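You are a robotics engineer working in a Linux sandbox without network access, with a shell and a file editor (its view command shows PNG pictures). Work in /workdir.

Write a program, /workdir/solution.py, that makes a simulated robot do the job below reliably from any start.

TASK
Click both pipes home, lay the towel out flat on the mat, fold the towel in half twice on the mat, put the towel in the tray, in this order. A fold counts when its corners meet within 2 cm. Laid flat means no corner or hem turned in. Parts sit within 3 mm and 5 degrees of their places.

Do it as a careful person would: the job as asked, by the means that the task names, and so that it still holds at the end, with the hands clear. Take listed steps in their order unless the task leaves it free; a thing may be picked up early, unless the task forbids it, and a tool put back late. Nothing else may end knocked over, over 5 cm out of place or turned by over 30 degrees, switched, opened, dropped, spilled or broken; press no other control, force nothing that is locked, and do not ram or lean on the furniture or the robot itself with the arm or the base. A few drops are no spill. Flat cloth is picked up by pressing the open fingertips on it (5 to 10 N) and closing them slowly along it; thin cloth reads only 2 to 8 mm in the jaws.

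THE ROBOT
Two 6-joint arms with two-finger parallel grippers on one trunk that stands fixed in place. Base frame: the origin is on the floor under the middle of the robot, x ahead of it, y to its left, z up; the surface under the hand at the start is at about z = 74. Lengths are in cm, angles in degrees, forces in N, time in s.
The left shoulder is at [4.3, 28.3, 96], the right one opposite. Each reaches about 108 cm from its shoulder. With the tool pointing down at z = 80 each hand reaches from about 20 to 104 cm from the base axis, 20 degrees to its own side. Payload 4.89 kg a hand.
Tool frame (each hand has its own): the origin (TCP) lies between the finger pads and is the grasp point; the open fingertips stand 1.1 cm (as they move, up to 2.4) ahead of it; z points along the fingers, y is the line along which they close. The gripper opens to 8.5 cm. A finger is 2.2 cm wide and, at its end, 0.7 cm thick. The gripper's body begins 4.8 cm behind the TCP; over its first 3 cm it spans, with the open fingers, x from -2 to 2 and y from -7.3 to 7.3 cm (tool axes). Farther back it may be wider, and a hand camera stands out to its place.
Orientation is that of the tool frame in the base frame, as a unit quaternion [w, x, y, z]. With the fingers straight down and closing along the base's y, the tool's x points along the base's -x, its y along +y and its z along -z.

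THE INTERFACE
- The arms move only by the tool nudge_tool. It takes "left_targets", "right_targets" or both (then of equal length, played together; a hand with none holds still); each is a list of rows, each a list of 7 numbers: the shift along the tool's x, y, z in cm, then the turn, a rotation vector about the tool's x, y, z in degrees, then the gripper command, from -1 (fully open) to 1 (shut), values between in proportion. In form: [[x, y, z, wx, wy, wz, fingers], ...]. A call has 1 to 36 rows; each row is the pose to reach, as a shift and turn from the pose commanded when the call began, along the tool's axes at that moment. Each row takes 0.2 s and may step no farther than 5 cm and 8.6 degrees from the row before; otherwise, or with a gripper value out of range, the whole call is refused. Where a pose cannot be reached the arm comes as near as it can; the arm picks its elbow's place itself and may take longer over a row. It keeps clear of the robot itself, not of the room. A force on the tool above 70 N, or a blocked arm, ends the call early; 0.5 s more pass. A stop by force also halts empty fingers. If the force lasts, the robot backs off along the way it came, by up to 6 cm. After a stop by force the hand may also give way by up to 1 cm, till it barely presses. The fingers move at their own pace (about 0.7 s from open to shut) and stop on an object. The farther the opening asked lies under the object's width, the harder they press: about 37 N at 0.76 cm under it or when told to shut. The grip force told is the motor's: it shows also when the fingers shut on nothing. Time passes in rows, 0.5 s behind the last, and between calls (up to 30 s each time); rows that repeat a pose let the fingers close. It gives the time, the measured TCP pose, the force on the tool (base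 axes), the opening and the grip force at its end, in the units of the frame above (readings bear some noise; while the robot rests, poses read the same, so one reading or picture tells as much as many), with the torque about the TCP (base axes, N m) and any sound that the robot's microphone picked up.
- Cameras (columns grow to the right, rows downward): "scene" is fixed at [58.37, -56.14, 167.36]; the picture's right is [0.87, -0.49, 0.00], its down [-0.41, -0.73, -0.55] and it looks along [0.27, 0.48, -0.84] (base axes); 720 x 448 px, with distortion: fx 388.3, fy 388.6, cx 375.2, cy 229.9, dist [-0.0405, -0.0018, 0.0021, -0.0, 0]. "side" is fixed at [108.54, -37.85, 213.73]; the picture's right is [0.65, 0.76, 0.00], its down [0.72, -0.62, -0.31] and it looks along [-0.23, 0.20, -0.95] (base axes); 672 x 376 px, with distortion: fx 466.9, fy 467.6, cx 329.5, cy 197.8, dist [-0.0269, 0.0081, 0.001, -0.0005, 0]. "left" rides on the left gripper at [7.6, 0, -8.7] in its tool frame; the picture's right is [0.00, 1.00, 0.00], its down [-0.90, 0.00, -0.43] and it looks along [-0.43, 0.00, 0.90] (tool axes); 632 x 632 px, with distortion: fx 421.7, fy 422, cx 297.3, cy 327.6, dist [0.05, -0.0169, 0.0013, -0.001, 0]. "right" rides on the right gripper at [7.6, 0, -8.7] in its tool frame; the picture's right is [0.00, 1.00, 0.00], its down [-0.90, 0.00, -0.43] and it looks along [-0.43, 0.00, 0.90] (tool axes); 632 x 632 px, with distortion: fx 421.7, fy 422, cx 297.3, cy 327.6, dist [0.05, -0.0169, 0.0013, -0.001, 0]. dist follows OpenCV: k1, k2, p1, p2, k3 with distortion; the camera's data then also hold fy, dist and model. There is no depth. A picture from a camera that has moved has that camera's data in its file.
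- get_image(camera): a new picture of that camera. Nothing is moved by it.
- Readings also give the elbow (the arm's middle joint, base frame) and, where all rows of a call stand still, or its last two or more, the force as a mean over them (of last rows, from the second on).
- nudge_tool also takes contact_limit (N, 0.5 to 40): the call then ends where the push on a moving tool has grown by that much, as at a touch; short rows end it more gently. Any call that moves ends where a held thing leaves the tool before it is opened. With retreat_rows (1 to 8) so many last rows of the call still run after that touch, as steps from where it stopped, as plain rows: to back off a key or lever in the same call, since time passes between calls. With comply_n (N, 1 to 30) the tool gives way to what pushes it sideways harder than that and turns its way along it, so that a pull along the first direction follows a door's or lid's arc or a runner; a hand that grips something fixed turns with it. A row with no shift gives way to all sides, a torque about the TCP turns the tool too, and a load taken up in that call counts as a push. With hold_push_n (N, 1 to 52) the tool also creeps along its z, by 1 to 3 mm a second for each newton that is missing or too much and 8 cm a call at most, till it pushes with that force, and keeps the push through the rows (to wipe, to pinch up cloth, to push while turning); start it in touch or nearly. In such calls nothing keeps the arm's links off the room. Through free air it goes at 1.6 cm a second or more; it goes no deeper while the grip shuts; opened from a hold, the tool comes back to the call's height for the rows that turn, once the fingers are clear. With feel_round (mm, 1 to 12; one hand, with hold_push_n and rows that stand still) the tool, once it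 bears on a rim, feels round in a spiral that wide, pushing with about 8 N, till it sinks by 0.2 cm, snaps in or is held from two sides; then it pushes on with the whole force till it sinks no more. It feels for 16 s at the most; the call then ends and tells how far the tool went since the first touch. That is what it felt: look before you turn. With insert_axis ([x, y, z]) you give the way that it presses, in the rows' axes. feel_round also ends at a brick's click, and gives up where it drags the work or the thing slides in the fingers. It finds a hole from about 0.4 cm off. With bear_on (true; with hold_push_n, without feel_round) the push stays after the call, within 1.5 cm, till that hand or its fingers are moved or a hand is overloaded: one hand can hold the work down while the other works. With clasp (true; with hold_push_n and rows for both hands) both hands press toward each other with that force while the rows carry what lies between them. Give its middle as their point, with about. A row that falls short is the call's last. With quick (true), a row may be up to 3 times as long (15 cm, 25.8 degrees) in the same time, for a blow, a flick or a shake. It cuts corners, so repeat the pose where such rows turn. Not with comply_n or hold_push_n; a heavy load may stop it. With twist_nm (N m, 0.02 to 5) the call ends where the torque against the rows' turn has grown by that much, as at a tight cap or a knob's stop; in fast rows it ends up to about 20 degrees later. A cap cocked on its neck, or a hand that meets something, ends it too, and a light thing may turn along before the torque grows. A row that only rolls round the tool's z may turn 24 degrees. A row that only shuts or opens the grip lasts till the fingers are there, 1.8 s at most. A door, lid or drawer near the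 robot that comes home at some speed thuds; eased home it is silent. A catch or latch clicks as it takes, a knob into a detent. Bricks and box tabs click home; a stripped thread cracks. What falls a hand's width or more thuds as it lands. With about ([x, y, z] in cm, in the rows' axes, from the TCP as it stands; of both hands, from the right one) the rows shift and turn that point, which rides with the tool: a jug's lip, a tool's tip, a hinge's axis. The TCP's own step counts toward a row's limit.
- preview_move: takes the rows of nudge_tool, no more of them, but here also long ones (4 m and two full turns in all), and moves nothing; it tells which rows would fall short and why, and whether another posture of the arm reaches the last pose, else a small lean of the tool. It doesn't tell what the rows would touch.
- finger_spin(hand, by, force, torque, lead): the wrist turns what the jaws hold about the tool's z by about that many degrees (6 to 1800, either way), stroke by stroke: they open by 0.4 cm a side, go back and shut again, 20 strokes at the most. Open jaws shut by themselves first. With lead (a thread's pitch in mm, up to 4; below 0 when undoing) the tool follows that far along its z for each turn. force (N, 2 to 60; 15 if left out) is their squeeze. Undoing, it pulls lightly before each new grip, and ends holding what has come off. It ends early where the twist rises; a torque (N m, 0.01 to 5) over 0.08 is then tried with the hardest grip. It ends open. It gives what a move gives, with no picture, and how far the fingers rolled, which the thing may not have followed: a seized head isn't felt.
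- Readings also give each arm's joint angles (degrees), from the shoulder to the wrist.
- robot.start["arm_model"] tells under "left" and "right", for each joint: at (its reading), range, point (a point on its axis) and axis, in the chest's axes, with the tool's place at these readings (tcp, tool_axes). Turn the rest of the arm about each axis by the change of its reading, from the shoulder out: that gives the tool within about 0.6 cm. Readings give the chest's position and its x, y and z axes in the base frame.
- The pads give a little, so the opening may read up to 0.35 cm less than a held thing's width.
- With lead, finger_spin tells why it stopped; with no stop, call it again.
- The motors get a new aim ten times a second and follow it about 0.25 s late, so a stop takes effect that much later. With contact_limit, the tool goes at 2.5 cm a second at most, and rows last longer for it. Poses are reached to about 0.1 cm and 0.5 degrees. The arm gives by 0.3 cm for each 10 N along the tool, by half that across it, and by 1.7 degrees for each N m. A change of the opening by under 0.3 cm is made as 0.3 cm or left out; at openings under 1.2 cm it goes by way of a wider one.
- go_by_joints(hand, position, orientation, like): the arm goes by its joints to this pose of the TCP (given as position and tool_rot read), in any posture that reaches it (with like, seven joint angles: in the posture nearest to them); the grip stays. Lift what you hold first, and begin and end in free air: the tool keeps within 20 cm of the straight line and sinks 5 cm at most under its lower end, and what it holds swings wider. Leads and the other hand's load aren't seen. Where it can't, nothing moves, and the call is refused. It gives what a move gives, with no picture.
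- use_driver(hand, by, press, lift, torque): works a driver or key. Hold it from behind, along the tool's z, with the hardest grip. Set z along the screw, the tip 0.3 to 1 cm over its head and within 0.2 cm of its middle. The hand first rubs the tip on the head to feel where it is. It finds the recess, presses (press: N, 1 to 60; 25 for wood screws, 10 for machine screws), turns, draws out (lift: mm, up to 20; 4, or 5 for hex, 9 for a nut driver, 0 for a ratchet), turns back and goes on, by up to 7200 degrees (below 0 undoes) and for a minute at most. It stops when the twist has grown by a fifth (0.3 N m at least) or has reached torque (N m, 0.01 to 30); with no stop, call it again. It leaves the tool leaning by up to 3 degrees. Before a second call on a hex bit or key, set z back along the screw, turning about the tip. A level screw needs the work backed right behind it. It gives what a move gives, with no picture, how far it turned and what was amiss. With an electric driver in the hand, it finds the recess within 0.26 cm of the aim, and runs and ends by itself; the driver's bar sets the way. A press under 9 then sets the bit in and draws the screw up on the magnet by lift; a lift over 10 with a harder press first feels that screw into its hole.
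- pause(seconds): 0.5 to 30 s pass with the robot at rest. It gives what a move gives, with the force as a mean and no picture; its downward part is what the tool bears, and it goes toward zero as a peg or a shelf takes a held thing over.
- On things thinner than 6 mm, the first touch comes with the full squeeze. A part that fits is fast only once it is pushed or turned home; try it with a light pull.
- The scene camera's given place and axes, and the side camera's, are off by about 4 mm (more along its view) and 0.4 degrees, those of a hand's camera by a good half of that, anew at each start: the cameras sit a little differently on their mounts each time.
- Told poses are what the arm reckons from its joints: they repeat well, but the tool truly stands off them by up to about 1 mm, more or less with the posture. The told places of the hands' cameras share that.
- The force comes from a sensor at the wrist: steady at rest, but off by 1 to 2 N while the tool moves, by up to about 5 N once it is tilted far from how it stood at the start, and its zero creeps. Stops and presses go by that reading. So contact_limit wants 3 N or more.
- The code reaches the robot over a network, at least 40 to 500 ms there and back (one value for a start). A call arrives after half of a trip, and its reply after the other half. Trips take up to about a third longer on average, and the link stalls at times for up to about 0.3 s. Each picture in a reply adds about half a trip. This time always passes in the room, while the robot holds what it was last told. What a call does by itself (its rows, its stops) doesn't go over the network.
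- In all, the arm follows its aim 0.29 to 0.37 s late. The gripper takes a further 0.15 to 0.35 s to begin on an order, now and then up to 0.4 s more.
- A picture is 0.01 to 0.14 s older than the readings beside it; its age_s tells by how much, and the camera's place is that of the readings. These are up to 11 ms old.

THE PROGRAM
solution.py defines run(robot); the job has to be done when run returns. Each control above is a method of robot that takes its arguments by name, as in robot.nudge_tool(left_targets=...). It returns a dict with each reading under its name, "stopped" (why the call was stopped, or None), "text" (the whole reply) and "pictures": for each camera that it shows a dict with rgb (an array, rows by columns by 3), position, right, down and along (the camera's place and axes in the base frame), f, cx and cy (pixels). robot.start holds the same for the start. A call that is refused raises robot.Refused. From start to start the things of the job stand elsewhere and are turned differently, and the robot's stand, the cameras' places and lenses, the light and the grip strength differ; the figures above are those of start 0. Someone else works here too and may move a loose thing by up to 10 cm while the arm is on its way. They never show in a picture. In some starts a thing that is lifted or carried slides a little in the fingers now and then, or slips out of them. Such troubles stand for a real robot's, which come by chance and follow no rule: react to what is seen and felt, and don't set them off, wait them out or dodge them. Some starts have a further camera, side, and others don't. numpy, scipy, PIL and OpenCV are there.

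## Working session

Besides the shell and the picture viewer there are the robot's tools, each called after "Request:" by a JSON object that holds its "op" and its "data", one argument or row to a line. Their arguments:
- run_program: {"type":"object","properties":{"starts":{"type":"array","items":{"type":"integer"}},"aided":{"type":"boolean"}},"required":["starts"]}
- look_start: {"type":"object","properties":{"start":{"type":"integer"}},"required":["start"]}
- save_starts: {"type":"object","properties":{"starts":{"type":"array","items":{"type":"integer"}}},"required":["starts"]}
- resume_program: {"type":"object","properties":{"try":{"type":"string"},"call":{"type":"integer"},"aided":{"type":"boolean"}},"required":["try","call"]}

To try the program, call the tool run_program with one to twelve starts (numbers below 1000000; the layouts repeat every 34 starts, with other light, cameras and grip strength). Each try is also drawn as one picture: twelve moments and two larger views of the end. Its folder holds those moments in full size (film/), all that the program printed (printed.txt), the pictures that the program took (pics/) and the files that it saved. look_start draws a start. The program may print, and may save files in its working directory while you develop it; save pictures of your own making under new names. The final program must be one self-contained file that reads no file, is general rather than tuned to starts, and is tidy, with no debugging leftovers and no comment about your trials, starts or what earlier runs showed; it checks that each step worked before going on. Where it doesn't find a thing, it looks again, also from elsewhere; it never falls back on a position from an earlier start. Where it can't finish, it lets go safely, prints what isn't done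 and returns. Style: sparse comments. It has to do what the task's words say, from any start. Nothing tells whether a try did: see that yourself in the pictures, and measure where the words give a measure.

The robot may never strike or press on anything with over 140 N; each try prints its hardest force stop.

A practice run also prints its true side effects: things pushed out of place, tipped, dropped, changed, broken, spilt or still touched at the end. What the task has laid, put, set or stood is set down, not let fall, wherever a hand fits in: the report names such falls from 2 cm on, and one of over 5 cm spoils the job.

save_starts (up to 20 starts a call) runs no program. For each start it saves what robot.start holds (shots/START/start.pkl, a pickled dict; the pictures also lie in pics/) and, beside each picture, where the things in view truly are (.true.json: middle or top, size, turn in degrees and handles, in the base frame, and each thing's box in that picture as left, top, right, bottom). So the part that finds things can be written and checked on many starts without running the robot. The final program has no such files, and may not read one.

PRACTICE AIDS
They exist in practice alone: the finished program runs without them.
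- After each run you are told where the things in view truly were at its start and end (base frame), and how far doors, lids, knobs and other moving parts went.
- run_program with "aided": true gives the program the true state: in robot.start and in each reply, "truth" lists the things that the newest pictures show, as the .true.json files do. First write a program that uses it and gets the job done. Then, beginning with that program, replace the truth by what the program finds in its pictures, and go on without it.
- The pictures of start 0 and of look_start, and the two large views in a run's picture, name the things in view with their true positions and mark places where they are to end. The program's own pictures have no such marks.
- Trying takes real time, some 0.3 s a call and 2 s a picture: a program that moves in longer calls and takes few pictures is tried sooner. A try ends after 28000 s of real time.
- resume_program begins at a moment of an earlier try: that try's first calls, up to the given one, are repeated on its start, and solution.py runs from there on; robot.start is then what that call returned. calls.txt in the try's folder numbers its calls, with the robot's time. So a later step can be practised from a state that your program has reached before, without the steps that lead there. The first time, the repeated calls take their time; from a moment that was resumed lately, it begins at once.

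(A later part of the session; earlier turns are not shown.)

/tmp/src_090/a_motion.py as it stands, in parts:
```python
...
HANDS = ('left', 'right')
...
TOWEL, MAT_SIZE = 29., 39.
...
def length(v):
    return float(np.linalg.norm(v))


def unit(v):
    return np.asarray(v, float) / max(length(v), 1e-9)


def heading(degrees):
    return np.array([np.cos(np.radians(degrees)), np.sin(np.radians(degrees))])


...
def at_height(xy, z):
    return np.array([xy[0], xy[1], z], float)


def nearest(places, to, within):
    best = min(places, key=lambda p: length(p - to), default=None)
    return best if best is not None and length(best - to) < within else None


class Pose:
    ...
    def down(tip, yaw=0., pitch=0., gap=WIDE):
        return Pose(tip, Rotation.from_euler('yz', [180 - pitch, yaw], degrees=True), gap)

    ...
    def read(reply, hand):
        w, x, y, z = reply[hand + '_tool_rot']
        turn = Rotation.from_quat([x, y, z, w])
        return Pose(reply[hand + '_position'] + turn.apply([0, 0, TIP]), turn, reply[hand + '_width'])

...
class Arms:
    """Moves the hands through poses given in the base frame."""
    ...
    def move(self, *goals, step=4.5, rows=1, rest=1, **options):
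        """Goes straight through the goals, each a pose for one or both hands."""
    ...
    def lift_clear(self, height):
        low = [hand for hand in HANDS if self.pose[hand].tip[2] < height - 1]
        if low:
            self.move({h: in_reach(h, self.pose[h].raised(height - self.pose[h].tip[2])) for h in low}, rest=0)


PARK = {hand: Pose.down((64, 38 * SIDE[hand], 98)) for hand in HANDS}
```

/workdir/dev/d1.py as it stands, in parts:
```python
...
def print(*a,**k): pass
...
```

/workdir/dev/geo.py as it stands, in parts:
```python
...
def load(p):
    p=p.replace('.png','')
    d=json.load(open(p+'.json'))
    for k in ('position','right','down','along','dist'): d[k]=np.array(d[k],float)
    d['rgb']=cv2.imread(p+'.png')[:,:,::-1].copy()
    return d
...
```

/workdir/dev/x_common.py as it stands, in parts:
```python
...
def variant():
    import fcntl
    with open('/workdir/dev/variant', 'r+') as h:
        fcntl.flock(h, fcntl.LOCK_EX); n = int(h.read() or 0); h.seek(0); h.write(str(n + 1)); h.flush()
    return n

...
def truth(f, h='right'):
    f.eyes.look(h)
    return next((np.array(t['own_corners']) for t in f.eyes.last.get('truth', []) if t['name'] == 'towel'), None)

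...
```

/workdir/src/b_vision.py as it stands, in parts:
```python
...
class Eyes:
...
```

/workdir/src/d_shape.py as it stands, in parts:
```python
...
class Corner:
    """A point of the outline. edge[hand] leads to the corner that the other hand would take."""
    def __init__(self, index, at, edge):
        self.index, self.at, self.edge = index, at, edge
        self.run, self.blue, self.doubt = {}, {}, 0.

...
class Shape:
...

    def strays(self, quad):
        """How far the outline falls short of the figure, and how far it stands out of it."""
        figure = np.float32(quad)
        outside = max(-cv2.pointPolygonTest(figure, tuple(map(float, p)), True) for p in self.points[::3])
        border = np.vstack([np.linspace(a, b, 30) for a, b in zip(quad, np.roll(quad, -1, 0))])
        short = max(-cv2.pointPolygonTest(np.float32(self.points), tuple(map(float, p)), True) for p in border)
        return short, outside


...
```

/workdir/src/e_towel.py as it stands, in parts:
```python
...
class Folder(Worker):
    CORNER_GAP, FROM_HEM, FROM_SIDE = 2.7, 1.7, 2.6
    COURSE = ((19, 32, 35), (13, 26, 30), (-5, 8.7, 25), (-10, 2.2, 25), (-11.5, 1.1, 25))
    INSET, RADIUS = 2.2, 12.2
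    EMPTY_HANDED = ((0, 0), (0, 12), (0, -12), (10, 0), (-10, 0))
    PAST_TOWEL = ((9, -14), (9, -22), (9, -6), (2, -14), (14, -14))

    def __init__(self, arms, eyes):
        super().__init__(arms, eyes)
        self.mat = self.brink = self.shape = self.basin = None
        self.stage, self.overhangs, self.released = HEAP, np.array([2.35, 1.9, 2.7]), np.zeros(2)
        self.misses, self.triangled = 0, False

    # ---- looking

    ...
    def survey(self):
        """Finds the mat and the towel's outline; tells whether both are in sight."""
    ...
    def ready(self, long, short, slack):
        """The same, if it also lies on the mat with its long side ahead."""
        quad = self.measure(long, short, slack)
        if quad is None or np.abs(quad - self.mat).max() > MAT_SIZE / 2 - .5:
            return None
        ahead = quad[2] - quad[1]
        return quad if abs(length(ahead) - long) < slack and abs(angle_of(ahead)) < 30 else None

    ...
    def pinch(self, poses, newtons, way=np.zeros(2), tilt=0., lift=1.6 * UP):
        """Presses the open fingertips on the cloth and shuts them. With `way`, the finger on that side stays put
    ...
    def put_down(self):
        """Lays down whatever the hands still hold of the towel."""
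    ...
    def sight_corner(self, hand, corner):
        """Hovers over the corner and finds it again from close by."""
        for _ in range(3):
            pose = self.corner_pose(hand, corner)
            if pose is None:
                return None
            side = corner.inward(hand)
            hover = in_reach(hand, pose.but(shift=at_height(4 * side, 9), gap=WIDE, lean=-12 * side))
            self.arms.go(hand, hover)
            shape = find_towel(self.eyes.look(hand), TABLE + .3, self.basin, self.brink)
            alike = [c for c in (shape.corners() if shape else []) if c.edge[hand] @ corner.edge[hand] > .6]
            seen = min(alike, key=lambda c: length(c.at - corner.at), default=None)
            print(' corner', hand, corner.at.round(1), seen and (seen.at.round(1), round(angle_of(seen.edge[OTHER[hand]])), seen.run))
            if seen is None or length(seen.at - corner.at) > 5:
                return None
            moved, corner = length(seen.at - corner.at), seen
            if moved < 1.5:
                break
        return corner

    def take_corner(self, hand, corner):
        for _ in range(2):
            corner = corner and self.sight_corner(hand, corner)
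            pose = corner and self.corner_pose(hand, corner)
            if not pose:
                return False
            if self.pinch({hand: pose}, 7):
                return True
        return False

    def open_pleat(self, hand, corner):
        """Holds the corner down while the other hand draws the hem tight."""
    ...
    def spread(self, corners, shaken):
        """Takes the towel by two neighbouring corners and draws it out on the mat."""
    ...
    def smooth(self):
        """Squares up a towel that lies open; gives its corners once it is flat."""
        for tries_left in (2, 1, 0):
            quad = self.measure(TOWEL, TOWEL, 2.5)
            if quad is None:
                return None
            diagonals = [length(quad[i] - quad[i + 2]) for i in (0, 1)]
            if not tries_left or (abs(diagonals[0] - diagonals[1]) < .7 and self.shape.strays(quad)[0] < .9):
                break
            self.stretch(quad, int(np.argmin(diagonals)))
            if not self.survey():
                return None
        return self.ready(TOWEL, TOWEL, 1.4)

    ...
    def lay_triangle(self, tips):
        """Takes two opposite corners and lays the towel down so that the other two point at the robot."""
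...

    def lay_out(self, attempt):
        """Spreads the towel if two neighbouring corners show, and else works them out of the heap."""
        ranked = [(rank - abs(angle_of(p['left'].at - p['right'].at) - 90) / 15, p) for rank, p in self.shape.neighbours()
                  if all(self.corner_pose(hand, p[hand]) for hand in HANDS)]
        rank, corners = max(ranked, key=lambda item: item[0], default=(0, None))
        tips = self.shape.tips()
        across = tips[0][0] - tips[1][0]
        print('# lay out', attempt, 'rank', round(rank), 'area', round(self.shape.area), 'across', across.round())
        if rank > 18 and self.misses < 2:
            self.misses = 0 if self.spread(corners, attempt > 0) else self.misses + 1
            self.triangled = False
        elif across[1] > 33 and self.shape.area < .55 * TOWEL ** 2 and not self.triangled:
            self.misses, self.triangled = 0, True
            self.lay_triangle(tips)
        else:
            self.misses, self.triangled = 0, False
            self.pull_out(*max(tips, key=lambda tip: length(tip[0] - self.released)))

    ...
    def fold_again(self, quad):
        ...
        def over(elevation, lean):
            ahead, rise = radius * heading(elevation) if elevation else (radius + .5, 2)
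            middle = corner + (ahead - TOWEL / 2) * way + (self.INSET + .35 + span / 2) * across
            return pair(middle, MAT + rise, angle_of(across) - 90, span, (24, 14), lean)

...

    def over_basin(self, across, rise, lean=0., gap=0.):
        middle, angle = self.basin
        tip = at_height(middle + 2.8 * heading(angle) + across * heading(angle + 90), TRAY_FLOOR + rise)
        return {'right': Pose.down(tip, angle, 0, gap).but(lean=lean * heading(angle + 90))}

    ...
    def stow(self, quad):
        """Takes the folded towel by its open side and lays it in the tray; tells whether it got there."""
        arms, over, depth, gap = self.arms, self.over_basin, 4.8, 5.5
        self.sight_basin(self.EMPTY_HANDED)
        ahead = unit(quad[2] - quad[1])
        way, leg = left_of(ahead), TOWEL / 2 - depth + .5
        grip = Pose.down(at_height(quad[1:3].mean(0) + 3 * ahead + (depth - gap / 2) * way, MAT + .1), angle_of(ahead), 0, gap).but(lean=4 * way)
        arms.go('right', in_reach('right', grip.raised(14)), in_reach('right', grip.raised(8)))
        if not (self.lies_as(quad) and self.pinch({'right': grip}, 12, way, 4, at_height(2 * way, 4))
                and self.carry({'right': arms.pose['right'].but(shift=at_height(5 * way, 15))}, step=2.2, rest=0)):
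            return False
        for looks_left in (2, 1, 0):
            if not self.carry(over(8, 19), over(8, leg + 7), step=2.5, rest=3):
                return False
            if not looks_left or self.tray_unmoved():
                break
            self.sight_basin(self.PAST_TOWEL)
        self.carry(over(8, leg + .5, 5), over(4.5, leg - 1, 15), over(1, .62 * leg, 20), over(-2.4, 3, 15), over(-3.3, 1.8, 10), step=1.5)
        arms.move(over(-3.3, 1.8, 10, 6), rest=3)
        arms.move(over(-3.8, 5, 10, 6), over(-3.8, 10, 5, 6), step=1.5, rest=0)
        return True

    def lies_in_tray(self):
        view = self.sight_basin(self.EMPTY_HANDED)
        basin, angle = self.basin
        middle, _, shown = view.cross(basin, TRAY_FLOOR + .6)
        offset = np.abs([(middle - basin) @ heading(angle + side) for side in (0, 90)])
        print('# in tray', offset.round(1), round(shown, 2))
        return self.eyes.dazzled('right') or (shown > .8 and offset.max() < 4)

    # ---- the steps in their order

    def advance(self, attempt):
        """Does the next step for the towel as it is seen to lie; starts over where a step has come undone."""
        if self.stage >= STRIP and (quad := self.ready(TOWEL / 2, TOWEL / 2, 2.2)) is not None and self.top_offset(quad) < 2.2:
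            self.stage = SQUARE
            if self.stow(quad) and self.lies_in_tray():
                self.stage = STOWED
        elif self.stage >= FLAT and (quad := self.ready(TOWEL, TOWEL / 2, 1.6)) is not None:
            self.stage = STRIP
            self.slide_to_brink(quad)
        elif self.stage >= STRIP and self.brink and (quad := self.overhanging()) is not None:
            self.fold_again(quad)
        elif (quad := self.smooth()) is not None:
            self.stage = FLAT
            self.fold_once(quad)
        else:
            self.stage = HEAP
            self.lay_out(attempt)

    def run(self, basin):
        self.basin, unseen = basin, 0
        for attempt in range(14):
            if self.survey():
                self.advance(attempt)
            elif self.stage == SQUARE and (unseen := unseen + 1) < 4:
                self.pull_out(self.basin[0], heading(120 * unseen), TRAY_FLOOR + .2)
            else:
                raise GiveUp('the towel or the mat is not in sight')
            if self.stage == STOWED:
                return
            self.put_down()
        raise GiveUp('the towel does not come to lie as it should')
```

View /workdir/dev/m.png

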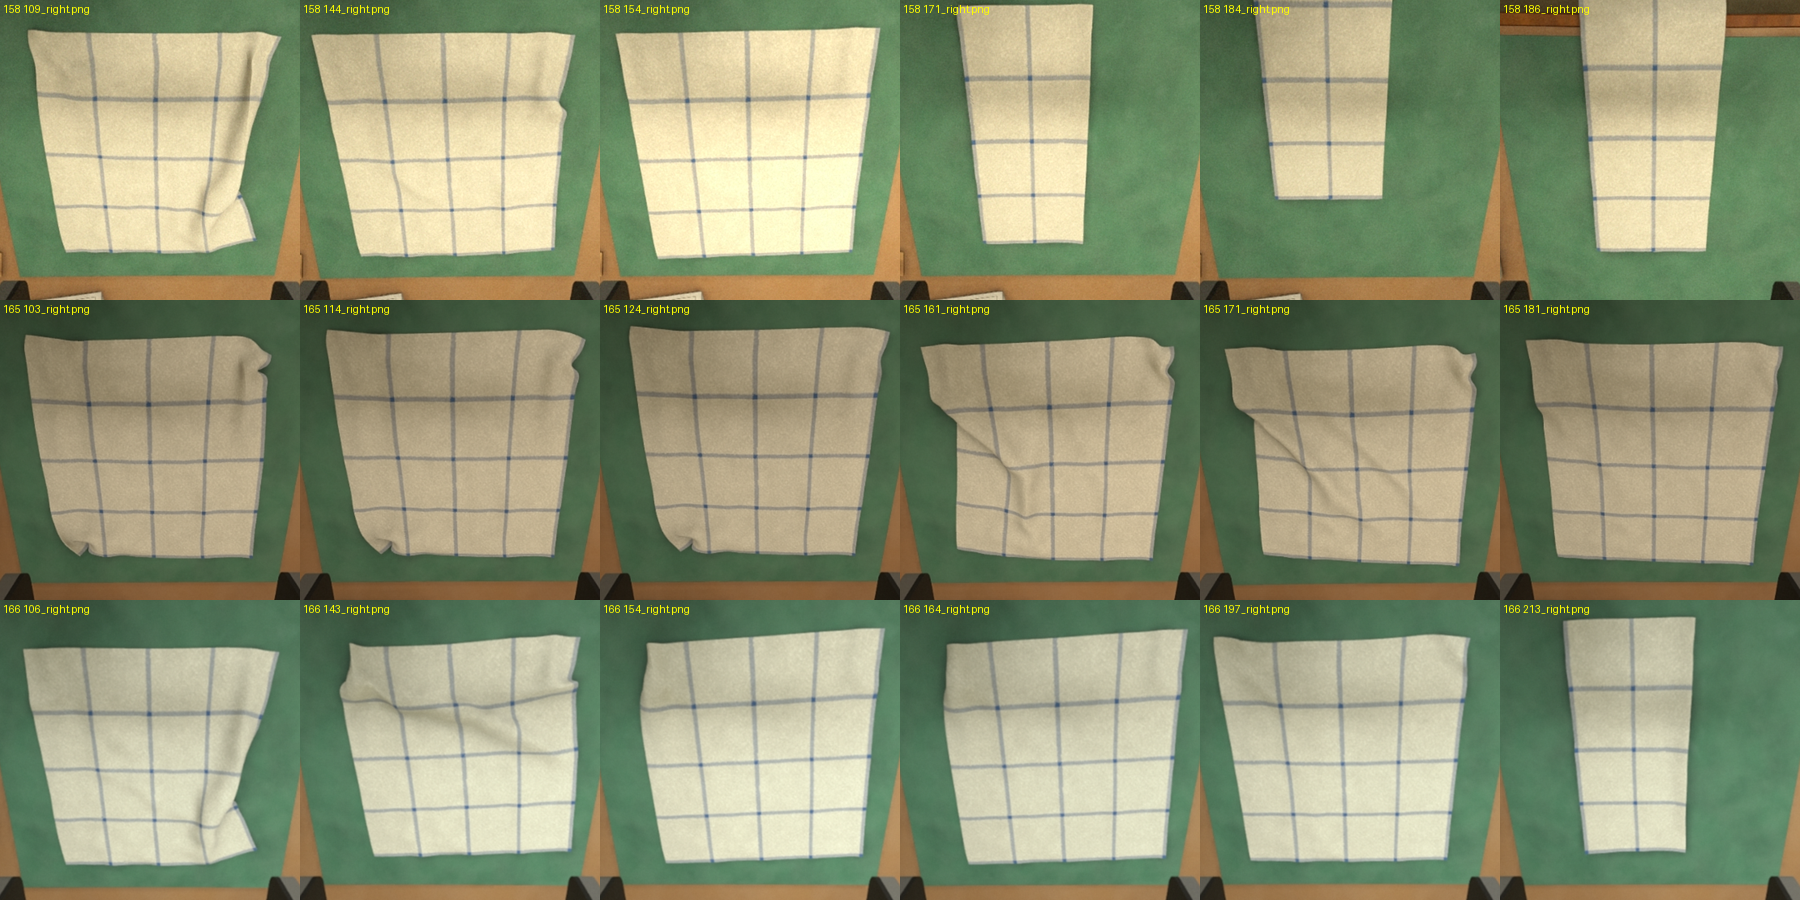

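```bash
cd /workdir; python3 - <<'EOF'
p='/workdir/src/e_towel.py'; s=open(p).read()
def rep(a,b):
    global s
    assert s.count(a)==1,(s.count(a),a)
    s=s.replace(a,b)
rep("FROM_SIDE = 2.7, 1.7, 2.6","FROM_SIDE = 2.7, 1.7, 2.45")
rep("INSET, RADIUS = 2.2, 12.2","INSET, RADIUS = 2.2, 12.0")
rep("(self.INSET + .35 + span / 2)","(self.INSET + .2 + span / 2)")
rep("""            if seen is None or length(seen.at - corner.at) > 5:
                return None
""","""            if seen is None or length(seen.at - corner.at) > 5:
                return corner if shape and nearest(shape.points, corner.at, 1.5) is not None else None
""")
rep("if self.pinch({hand: pose}, 7):\n                return True\n        return False\n\n    def open_pleat","if self.pinch({hand: pose}, 7, self.PIN * corner.edge[hand]):\n                return True\n        return False\n\n    def open_pleat")
rep("    INSET, RADIUS =","    PIN = 1\n    INSET, RADIUS =")
rep("""    def over_basin(self, across, rise, lean=0., gap=0.):
        middle, angle = self.basin
        tip = at_height(middle + 2.8 * heading(angle)""","""    def over_basin(self, across, rise, lean=0., gap=0., ahead=2.8):
        middle, angle = self.basin
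        tip = at_height(middle + ahead * heading(angle)""")
rep("""over(-3.8, 10, 5, 6), step=1.5, rest=0)
        return True
""","""over(-3.8, 10, 5, 6), step=1.5, rest=0)
        self.smooth_down()
        return True

    def smooth_down(self):
        \"\"\"Strokes the pinched side of the towel outward and presses its corners down.\"\"\"
        arms, over = self.arms, self.over_basin
        arms.move(over(1, 7, ahead=4.6), over(1, 1.2, ahead=4.6), step=2, rest=0)
        arms.move(over(-6.5, 1.1, ahead=5), step=1.2, rest=0)
        arms.move(over(-6.5, 0, ahead=5), step=.4, rest=0, contact_limit=4)
        arms.move(over(-6.5, 7, ahead=5), step=2, rest=0)
""")
rep("""        rank, corners = max(ranked, key=lambda item: item[0], default=(0, None))
""","""        if self.shape.area > .8 * TOWEL ** 2:
            ranked = [(np.inf, self.shape.near_corners())]
        rank, corners = max(ranked, key=lambda item: item[0], default=(0, None))
""")
rep("""        if rank > 18 and self.misses < 2:
            self.misses = 0 if self.spread(corners, attempt > 0) else self.misses + 1
            self.triangled = False
        elif across[1] > 33 and self.shape.area < .55 * TOWEL ** 2 and not self.triangled:
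            self.misses, self.triangled = 0, True
            self.lay_triangle(tips)
        else:
            self.misses, self.triangled = 0, False
            self.pull_out""","""        if rank > 18 and self.tried[-4:] != ['spread'] * 4:
            self.tried.append('spread')
            self.spread(corners, len(self.tried) > 1)
        elif across[1] > 33 and self.shape.area < .55 * TOWEL ** 2 and self.tried[-1:] != ['triangle']:
            self.tried.append('triangle')
            self.lay_triangle(tips)
        else:
            self.tried.append('pull')
            self.pull_out""")
rep("        self.misses, self.triangled = 0, False\n\n","        self.tried = []\n\n")
rep("def lay_out(self, attempt):","def lay_out(self):")
rep("print('# lay out', attempt, 'rank', round(rank),","print('# lay out', len(self.tried), 'rank', np.round(rank),")
rep("self.lay_out(attempt)","self.lay_out()")
rep("def advance(self, attempt):","def advance(self):")
rep("self.advance(attempt)","self.advance()")
rep("for attempt in range(14):","for _ in range(14):")
rep("return self.ready(TOWEL, TOWEL, 1.4)","return self.ready(TOWEL, TOWEL, 1.25)")
open(p,'w').write(s)
p='/workdir/src/d_shape.py'; s=open(p).read()
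rep("self.run, self.blue, self.doubt = {}, {}, 0.","self.run, self.blue, self.doubt = dict.fromkeys(HANDS, TOWEL), {}, 0.")
rep("""    def strays(self, quad):""","""    def near_corners(self):
        \"\"\"The two corners of an open towel that lie nearest to the robot.\"\"\"
        quad, corners = self.quad(), {}
        for i, hand in enumerate(HANDS):
            index = np.argmax(self.points @ (quad[i] - quad[i + 2]))
            corners[hand] = Corner(index, self.points[index], {'left': unit(quad[i + 1] - quad[i]), 'right': unit(quad[i - 1] - quad[i])})
        return corners

    def strays(self, quad):""")
open(p,'w').write(s)
EOF
cat > dev/x10.py <<'EOF'
def rep(f, tag):
    f.survey(); C = next((np.array(t['own_corners']) for t in f.eyes.last.get('truth', []) if t['name'] == 'towel'), None)
    q = f.shape.quad(); print('#R', tag, 'z', C[:, 2].max(), 'D', [round(length(C[i] - C[j]), 1) for i, j in ((0,1),(1,2),(2,3),(3,0),(0,2),(1,3))], np.round(f.shape.strays(q), 1), eyes_n(f))
def eyes_n(f): return f.arms.reply['clock']
def run(robot):
    Folder.PIN = variant() % 2
    arms = Arms(robot); eyes = Eyes(robot, arms); f = Folder(arms, eyes); f.basin = (np.array([73.1, -32.8]), 0.)
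    arms.lift_clear(100); arms.move(PARK); f.survey()
    for i in range(2):
        f.lay_out(); f.put_down(); rep(f, f'P{Folder.PIN}')
EOF
echo 0 > dev/variant; dev/mk.sh 900 src/[a-y]_*.py dev/hook.py dev/x_common.py dev/x10.py
```

```text
(no output)
```

Request:
{"op": "run_program", "data": {
  "starts": [146,147,148,150,151,155,158,159,160,161,165,166],
  "aided": true
}}

```text
start 146: the program ran to its end; ended at 130 s after 69 calls; force stops 0; side effects: none; picture: runs/099_start146/film.png
truly, at the start (base frame, cm): overflow pipe middle [95.1, -25.3, 76.6], turned -178.0 degrees; overflow pipe middle [95.3, -32.3, 76.6], turned -178.0 degrees; towel middle [77.6, 34.7, 75.7], its own corners [[74.4, 43.0, 74.1], [81.9, 38.4, 74.1], [79.9, 20.9, 74.5], [66.4, 36.3, 74.2]], 32% lying open; mat top [79.0, 1.7, 74.3], turned -90.0 degrees; wet tray top [73.1, -32.8, 74.4], turned -90.0 degrees
truly, at the end (base frame, cm): overflow pipe middle [95.1, -25.3, 76.6], turned -178.0 degrees; overflow pipe middle [95.3, -32.3, 76.6], turned -178.0 degrees; towel middle [79.3, 1.4, 74.7], its own corners [[91.6, 16.5, 74.9], [92.9, -12.4, 74.9], [65.3, -13.3, 74.4], [65.4, 15.7, 74.6]], 88% lying open; mat top [79.0, 1.7, 74.3], turned -90.0 degrees; wet tray top [73.1, -32.8, 74.4], turned -90.0 degrees

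start 147: the program ran to its end; ended at 161 s after 72 calls; force stops 0; side effects: none; picture: runs/099_start147/film.png
truly, at the start (base frame, cm): overflow pipe middle [95.5, -29.3, 76.6], turned -178.0 degrees; overflow pipe middle [95.7, -36.3, 76.6], turned -178.0 degrees; towel middle [77.6, 34.7, 75.7], its own corners [[74.4, 43.0, 74.1], [81.9, 38.4, 74.1], [79.9, 20.9, 74.5], [66.4, 36.3, 74.2]], 32% lying open; mat top [79.0, 1.7, 74.3], turned -90.0 degrees; wet tray top [73.1, -32.8, 74.4], turned -90.0 degrees; tray middle [76.0, -32.8, 75.4], turned -90.0 degrees
truly, at the end (base frame, cm): overflow pipe middle [95.5, -29.3, 76.6], turned -178.0 degrees; overflow pipe middle [95.7, -36.3, 76.6], turned -178.0 degrees; towel middle [79.7, 2.7, 74.5], its own corners [[93.9, 18.1, 74.7], [94.4, -11.0, 74.4], [65.0, -12.0, 74.4], [66.7, 12.7, 74.4]], 96% lying open; mat top [79.0, 1.7, 74.3], turned -90.0 degrees; wet tray top [73.1, -32.8, 74.4], turned -90.0 degrees

start 148: the program ran to its end; ended at 144 s after 69 calls; force stops 0; side effects: none; picture: runs/099_start148/film.png
truly, at the start (base frame, cm): overflow pipe middle [97.0, -29.6, 76.6], turned 169.0 degrees; overflow pipe middle [95.6, -36.4, 76.6], turned 169.0 degrees; towel middle [77.6, 34.7, 75.7], its own corners [[74.4, 43.0, 74.1], [81.9, 38.4, 74.1], [79.9, 20.9, 74.5], [66.4, 36.3, 74.2]], 32% lying open; mat top [79.0, 1.7, 74.3], turned -90.0 degrees; wet tray top [73.1, -32.8, 74.4], turned -90.0 degrees
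truly, at the end (base frame, cm): overflow pipe middle [97.0, -29.6, 76.6], turned 169.0 degrees; overflow pipe middle [95.6, -36.4, 76.6], turned 169.0 degrees; towel middle [78.6, 1.0, 74.6], its own corners [[94.6, 13.9, 74.8], [89.8, -15.0, 74.4], [64.1, -12.1, 74.4], [65.5, 16.6, 74.4]], 93% lying open; mat top [79.0, 1.7, 74.3], turned -90.0 degrees; wet tray top [73.1, -32.8, 74.4], turned -90.0 degrees

start 150: the program ran to its end; ended at 139 s after 70 calls; force stops 0; side effects: none; picture: runs/099_start150/film.png
truly, at the start (base frame, cm): overflow pipe middle [96.2, -23.7, 76.6], turned 178.0 degrees; overflow pipe middle [96.0, -30.7, 76.6], turned 178.0 degrees; towel middle [77.6, 34.7, 75.7], its own corners [[74.4, 43.0, 74.1], [81.9, 38.4, 74.1], [79.9, 20.9, 74.5], [66.4, 36.3, 74.2]], 32% lying open; mat top [79.0, 1.7, 74.3], turned -90.0 degrees; wet tray top [73.1, -32.8, 74.4], turned -90.0 degrees; tray middle [76.0, -32.8, 75.4], turned -90.0 degrees
truly, at the end (base frame, cm): overflow pipe middle [96.2, -23.7, 76.6], turned 178.0 degrees; overflow pipe middle [96.0, -30.7, 76.6], turned 178.0 degrees; towel middle [79.0, 1.4, 74.5], its own corners [[94.6, 15.4, 74.8], [92.5, -14.0, 74.4], [64.3, -12.1, 74.4], [65.5, 16.5, 74.4]], 97% lying open; mat top [79.0, 1.7, 74.3], turned -90.0 degrees; wet tray top [73.1, -32.8, 74.4], turned -90.0 degrees

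start 151: the program ran to its end; ended at 164 s after 71 calls; force stops 0; side effects: none; picture: runs/099_start151/film.png
truly, at the start (base frame, cm): overflow pipe middle [97.0, -29.1, 76.6], turned 174.0 degrees; overflow pipe middle [96.2, -36.0, 76.6], turned 174.0 degrees; towel middle [77.6, 34.7, 75.7], its own corners [[74.4, 43.0, 74.1], [81.9, 38.4, 74.1], [79.9, 20.9, 74.5], [66.4, 36.3, 74.2]], 32% lying open; mat top [79.0, 1.7, 74.3], turned -90.0 degrees; wet tray top [73.1, -32.8, 74.4], turned -90.0 degrees
truly, at the end (base frame, cm): overflow pipe middle [97.0, -29.1, 76.6], turned 174.0 degrees; overflow pipe middle [96.2, -36.0, 76.6], turned 174.0 degrees; towel middle [78.5, 1.9, 74.5], its own corners [[93.0, 16.8, 74.7], [92.3, -12.6, 74.5], [64.8, -12.3, 74.4], [65.1, 16.3, 74.4]], 94% lying open; mat top [79.0, 1.7, 74.3], turned -90.0 degrees; wet tray top [73.1, -32.8, 74.4], turned -90.0 degrees

start 155: the program ran to its end; ended at 159 s after 72 calls; force stops 0; side effects: none; picture: runs/099_start155/film.png
truly, at the start (base frame, cm): overflow pipe middle [94.8, -23.2, 76.6], turned -174.0 degrees; overflow pipe middle [95.6, -30.2, 76.6], turned -174.0 degrees; towel middle [77.6, 34.7, 75.7], its own corners [[74.4, 43.0, 74.1], [81.9, 38.4, 74.1], [79.9, 20.9, 74.5], [66.4, 36.3, 74.2]], 32% lying open; mat top [79.0, 1.7, 74.3], turned -90.0 degrees; wet tray top [73.1, -32.8, 74.4], turned -90.0 degrees
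truly, at the end (base frame, cm): overflow pipe middle [94.8, -23.2, 76.6], turned -174.0 degrees; overflow pipe middle [95.6, -30.2, 76.6], turned -174.0 degrees; towel middle [79.2, 1.8, 74.4], its own corners [[93.5, 17.2, 74.8], [94.1, -11.7, 74.5], [64.7, -13.6, 74.4], [64.4, 15.7, 74.4]], 99% lying open; mat top [79.0, 1.7, 74.3], turned -90.0 degrees; wet tray top [73.1, -32.8, 74.4], turned -90.0 degrees

start 158: the program ran to its end; ended at 141 s after 71 calls; force stops 0; side effects: none; picture: runs/099_start158/film.png
truly, at the start (base frame, cm): overflow pipe middle [95.6, -23.0, 76.6], turned 169.0 degrees; overflow pipe middle [94.3, -29.9, 76.6], turned 169.0 degrees; towel middle [77.6, 34.7, 75.7], its own corners [[74.4, 43.0, 74.1], [81.9, 38.4, 74.1], [79.9, 20.9, 74.5], [66.4, 36.3, 74.2]], 32% lying open; mat top [79.0, 1.7, 74.3], turned -90.0 degrees; wet tray top [73.1, -32.8, 74.4], turned -90.0 degrees
truly, at the end (base frame, cm): overflow pipe middle [95.6, -23.0, 76.6], turned 169.0 degrees; overflow pipe middle [94.3, -29.9, 76.6], turned 169.0 degrees; towel middle [79.6, 1.8, 74.4], its own corners [[94.1, 17.0, 74.8], [94.2, -12.1, 74.6], [64.9, -12.8, 74.4], [64.9, 16.2, 74.4]], 99% lying open; mat top [79.0, 1.7, 74.3], turned -90.0 degrees; wet tray top [73.1, -32.8, 74.4], turned -90.0 degrees

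start 159: the program ran to its end; ended at 155 s after 72 calls; force stops 0; side effects: none; picture: runs/099_start159/film.png
truly, at the start (base frame, cm): overflow pipe middle [96.9, -27.3, 76.6], turned 174.0 degrees; overflow pipe middle [96.2, -34.2, 76.6], turned 174.0 degrees; towel middle [77.6, 34.7, 75.7], its own corners [[74.4, 43.0, 74.1], [81.9, 38.4, 74.1], [79.9, 20.9, 74.5], [66.4, 36.3, 74.2]], 32% lying open; mat top [79.0, 1.7, 74.3], turned -90.0 degrees; wet tray top [73.1, -32.8, 74.4], turned -90.0 degrees; tray middle [76.0, -32.8, 75.4], turned -90.0 degrees; pipe holder middle [96.5, -30.8, 74.8], turned -96.0 degrees
truly, at the end (base frame, cm): overflow pipe middle [96.9, -27.3, 76.6], turned 174.0 degrees; overflow pipe middle [96.2, -34.2, 76.6], turned 174.0 degrees; towel middle [78.4, 1.3, 74.5], its own corners [[92.9, 16.0, 74.8], [92.2, -13.0, 74.4], [64.4, -12.7, 74.4], [65.0, 16.0, 74.4]], 94% lying open; mat top [79.0, 1.7, 74.3], turned -90.0 degrees; wet tray top [73.1, -32.8, 74.4], turned -90.0 degrees

start 160: the program ran to its end; ended at 144 s after 70 calls; force stops 0; side effects: none; picture: runs/099_start160/film.png
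truly, at the start (base frame, cm): overflow pipe middle [96.4, -26.4, 76.6], turned -170.0 degrees; overflow pipe middle [97.6, -33.3, 76.6], turned -170.0 degrees; towel middle [77.6, 34.7, 75.7], its own corners [[74.4, 43.0, 74.1], [81.9, 38.4, 74.1], [79.9, 20.9, 74.5], [66.4, 36.3, 74.2]], 32% lying open; mat top [79.0, 1.7, 74.3], turned -90.0 degrees; wet tray top [73.1, -32.8, 74.4], turned -90.0 degrees; tray middle [76.0, -32.8, 75.4], turned -90.0 degrees
truly, at the end (base frame, cm): overflow pipe middle [96.4, -26.4, 76.6], turned -170.0 degrees; overflow pipe middle [97.6, -33.3, 76.6], turned -170.0 degrees; towel middle [79.2, 3.4, 74.4], its own corners [[93.1, 19.1, 74.7], [94.3, -9.9, 74.4], [65.1, -11.8, 74.5], [63.9, 16.7, 74.6]], 98% lying open; mat top [79.0, 1.7, 74.3], turned -90.0 degrees; wet tray top [73.1, -32.8, 74.4], turned -90.0 degrees

start 161: the program ran to its end; ended at 123 s after 69 calls; force stops 0; side effects: none; picture: runs/099_start161/film.png
truly, at the start (base frame, cm): overflow pipe middle [95.9, -26.1, 76.6], turned 174.0 degrees; overflow pipe middle [95.2, -33.0, 76.6], turned 174.0 degrees; towel middle [77.6, 34.7, 75.7], its own corners [[74.4, 43.0, 74.1], [81.9, 38.4, 74.1], [79.9, 20.9, 74.5], [66.4, 36.3, 74.2]], 32% lying open; mat top [79.0, 1.7, 74.3], turned -90.0 degrees; wet tray top [73.1, -32.8, 74.4], turned -90.0 degrees; tray middle [76.0, -32.8, 75.4], turned -90.0 degrees; pipe holder middle [95.6, -29.6, 74.8], turned -96.0 degrees
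truly, at the end (base frame, cm): overflow pipe middle [95.9, -26.1, 76.6], turned 174.0 degrees; overflow pipe middle [95.2, -33.0, 76.6], turned 174.0 degrees; towel middle [80.1, 2.1, 74.4], its own corners [[94.4, 17.2, 74.7], [94.6, -11.8, 74.4], [65.2, -12.4, 74.4], [65.3, 16.6, 74.4]], 99% lying open; mat top [79.0, 1.7, 74.3], turned -90.0 degrees; wet tray top [73.1, -32.8, 74.4], turned -90.0 degrees

start 165: the program ran to its end; ended at 172 s after 70 calls; force stops 0; side effects: none; picture: runs/099_start165/film.png
truly, at the start (base frame, cm): overflow pipe middle [94.7, -25.6, 76.6], turned -178.0 degrees; overflow pipe middle [94.9, -32.6, 76.6], turned -178.0 degrees; towel middle [77.6, 34.7, 75.7], its own corners [[74.4, 43.0, 74.1], [81.9, 38.4, 74.1], [79.9, 20.9, 74.5], [66.4, 36.4, 74.2]], 32% lying open; mat top [79.0, 1.7, 74.3], turned -90.0 degrees; wet tray top [73.2, -32.8, 74.4], turned -90.0 degrees; tray middle [76.0, -32.8, 75.4], turned -90.0 degrees; pipe holder middle [94.8, -29.1, 74.8], turned -88.0 degrees
truly, at the end (base frame, cm): overflow pipe middle [94.7, -25.6, 76.6], turned -178.0 degrees; overflow pipe middle [94.9, -32.6, 76.6], turned -178.0 degrees; towel middle [78.2, 1.1, 74.7], its own corners [[91.6, 16.4, 74.8], [92.5, -12.5, 75.2], [65.9, -13.3, 74.4], [65.4, 15.2, 74.4]], 90% lying open; mat top [79.0, 1.7, 74.3], turned -90.0 degrees; wet tray top [73.2, -32.8, 74.4], turned -90.0 degrees

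start 166: the program ran to its end; ended at 138 s after 70 calls; force stops 0; side effects: none; picture: runs/099_start166/film.png
truly, at the start (base frame, cm): overflow pipe middle [97.6, -29.1, 76.6], turned 172.0 degrees; overflow pipe middle [96.7, -36.0, 76.6], turned 172.0 degrees; towel middle [77.6, 34.7, 75.7], its own corners [[74.4, 43.0, 74.1], [81.9, 38.4, 74.1], [79.9, 20.9, 74.5], [66.4, 36.3, 74.2]], 32% lying open; mat top [79.0, 1.7, 74.3], turned -90.0 degrees; wet tray top [73.1, -32.8, 74.4], turned -90.0 degrees
truly, at the end (base frame, cm): overflow pipe middle [97.6, -29.1, 76.6], turned 172.0 degrees; overflow pipe middle [96.7, -36.0, 76.6], turned 172.0 degrees; towel middle [78.4, 1.6, 74.9], its own corners [[83.8, 14.3, 74.7], [92.8, -12.1, 74.8], [64.6, -12.3, 74.4], [65.0, 16.4, 74.4]], 83% lying open; mat top [79.0, 1.7, 74.3], turned -90.0 degrees; wet tray top [73.1, -32.8, 74.4], turned -90.0 degrees
```

```bash
cd /workdir; for d in runs/099_start*; do echo ${d: -3} $(grep -c '^pinched' $d/log.txt) $(grep '^span' $d/log.txt) $(grep '^#R' $d/log.txt); done | sort -k8; python3 - <<'EOF'
from PIL import Image, ImageDraw
import glob, json
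W=250
im=Image.new('RGB',(6*W,4*W))
D=sorted(glob.glob('/workdir/runs/099_start*'),key=lambda d:('#R P1' in open(d+'/log.txt').read(),d))
for i,d in enumerate(D):
    p=[f for f in sorted(glob.glob(d+'/pics/*.png'))[7:] if json.load(open(f[:-4]+'.json'))['position'][2]>112]
    for k,f in enumerate((p[0],p[-1])):
        t=Image.open(f).convert('RGB').crop((110,50,480,420)).resize((W,W),Image.LANCZOS); ImageDraw.Draw(t).text((3,3),d[-3:]+' '+f.split('/')[-1],fill=(255,255,0)); im.paste(t,(i%6*W,(i//6*2+k)*W))
im.save('/workdir/dev/m.png')
EOF
```

```text
159 4 span 22.2 span 20.7 #R P0 z 74.7 D [28.3, 29.2, 28.7, 29.2, 41.5, 40.1] [0.7 0.4] 90.2 #R P0 z 74.8 D [29.0, 27.8, 28.7, 27.9, 40.4, 39.8] [0.8 0.5] 155.0
158 4 span 22.1 span 22.1 #R P0 z 74.7 D [28.3, 29.2, 28.9, 29.0, 41.6, 40.0] [0.7 0.4] 83.1 #R P0 z 74.8 D [29.1, 29.3, 29.0, 29.2, 41.7, 40.7] [0.5 0.6] 140.9
147 4 span 22.0 span 21.9 #R P0 z 74.7 D [28.4, 29.2, 29.0, 29.2, 41.7, 40.2] [0.6 0.3] 93.6 #R P0 z 74.7 D [29.1, 29.4, 24.8, 27.7, 41.7, 36.5] [2.5 0.3] 160.2
151 4 span 23.1 span 20.9 #R P0 z 74.8 D [28.2, 29.2, 28.9, 29.0, 41.8, 39.7] [0.6 0.5] 86.1 #R P0 z 74.7 D [29.4, 27.5, 28.6, 27.9, 40.5, 39.7] [0.7 0.5] 163.4
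155 4 span 22.1 span 23.2 #R P0 z 74.8 D [28.2, 29.4, 28.7, 28.9, 41.6, 39.8] [0.6 0.6] 89.1 #R P0 z 74.8 D [28.9, 29.5, 29.3, 29.1, 42.2, 40.4] [0.5 0.4] 158.4
165 4 span 22.2 span 22.2 #R P0 z 75.0 D [28.4, 28.8, 28.7, 29.0, 41.4, 39.8] [0.6 0.7] 95.5 #R P0 z 75.2 D [28.9, 26.6, 28.5, 26.2, 39.3, 38.8] [0.6 0.7] 170.9
161 4 span 22.1 span 22.1 #R P1 z 74.6 D [28.4, 29.1, 28.7, 29.3, 41.4, 40.2] [0.6 0.4] 70.3 #R P1 z 74.7 D [29.0, 29.4, 29.0, 29.1, 41.6, 40.8] [0.5 0.3] 122.6
166 4 span 21.4 span 20.6 #R P1 z 74.7 D [27.6, 29.2, 27.7, 28.5, 41.7, 38.2] [1.6 0.7] 80.5 #R P1 z 74.8 D [27.9, 28.2, 28.7, 18.9, 32.8, 39.8] [2.4 0.7] 137.7
160 4 span 22.2 span 22.0 #R P1 z 74.7 D [28.2, 29.1, 27.8, 29.5, 41.7, 39.4] [0.8 0.4] 82.7 #R P1 z 74.7 D [29.0, 29.3, 28.5, 29.3, 41.7, 40.4] [0.6 0.3] 143.4
150 4 span 22.3 span 21.6 #R P1 z 74.8 D [29.2, 28.9, 28.7, 28.9, 41.6, 40.2] [0.7 0.4] 78.2 #R P1 z 74.8 D [29.5, 28.3, 28.6, 29.1, 40.9, 40.7] [0.6 0.3] 138.9
146 4 span 21.8 span 20.8 #R P1 z 74.9 D [27.8, 29.1, 28.9, 23.3, 38.1, 38.9] [1.5 2.8] 73.9 #R P1 z 74.9 D [28.9, 27.6, 29.0, 26.2, 39.7, 39.3] [1.3 2. ] 129.8
148 4 span 21.0 span 20.8 #R P1 z 75.7 D [24.1, 27.2, 28.8, 28.8, 40.4, 36.3] [1.2 2.3] 80.8 #R P1 z 74.8 D [29.3, 25.9, 28.7, 29.2, 40.1, 39.9] [0.6 0.6] 143.3
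```

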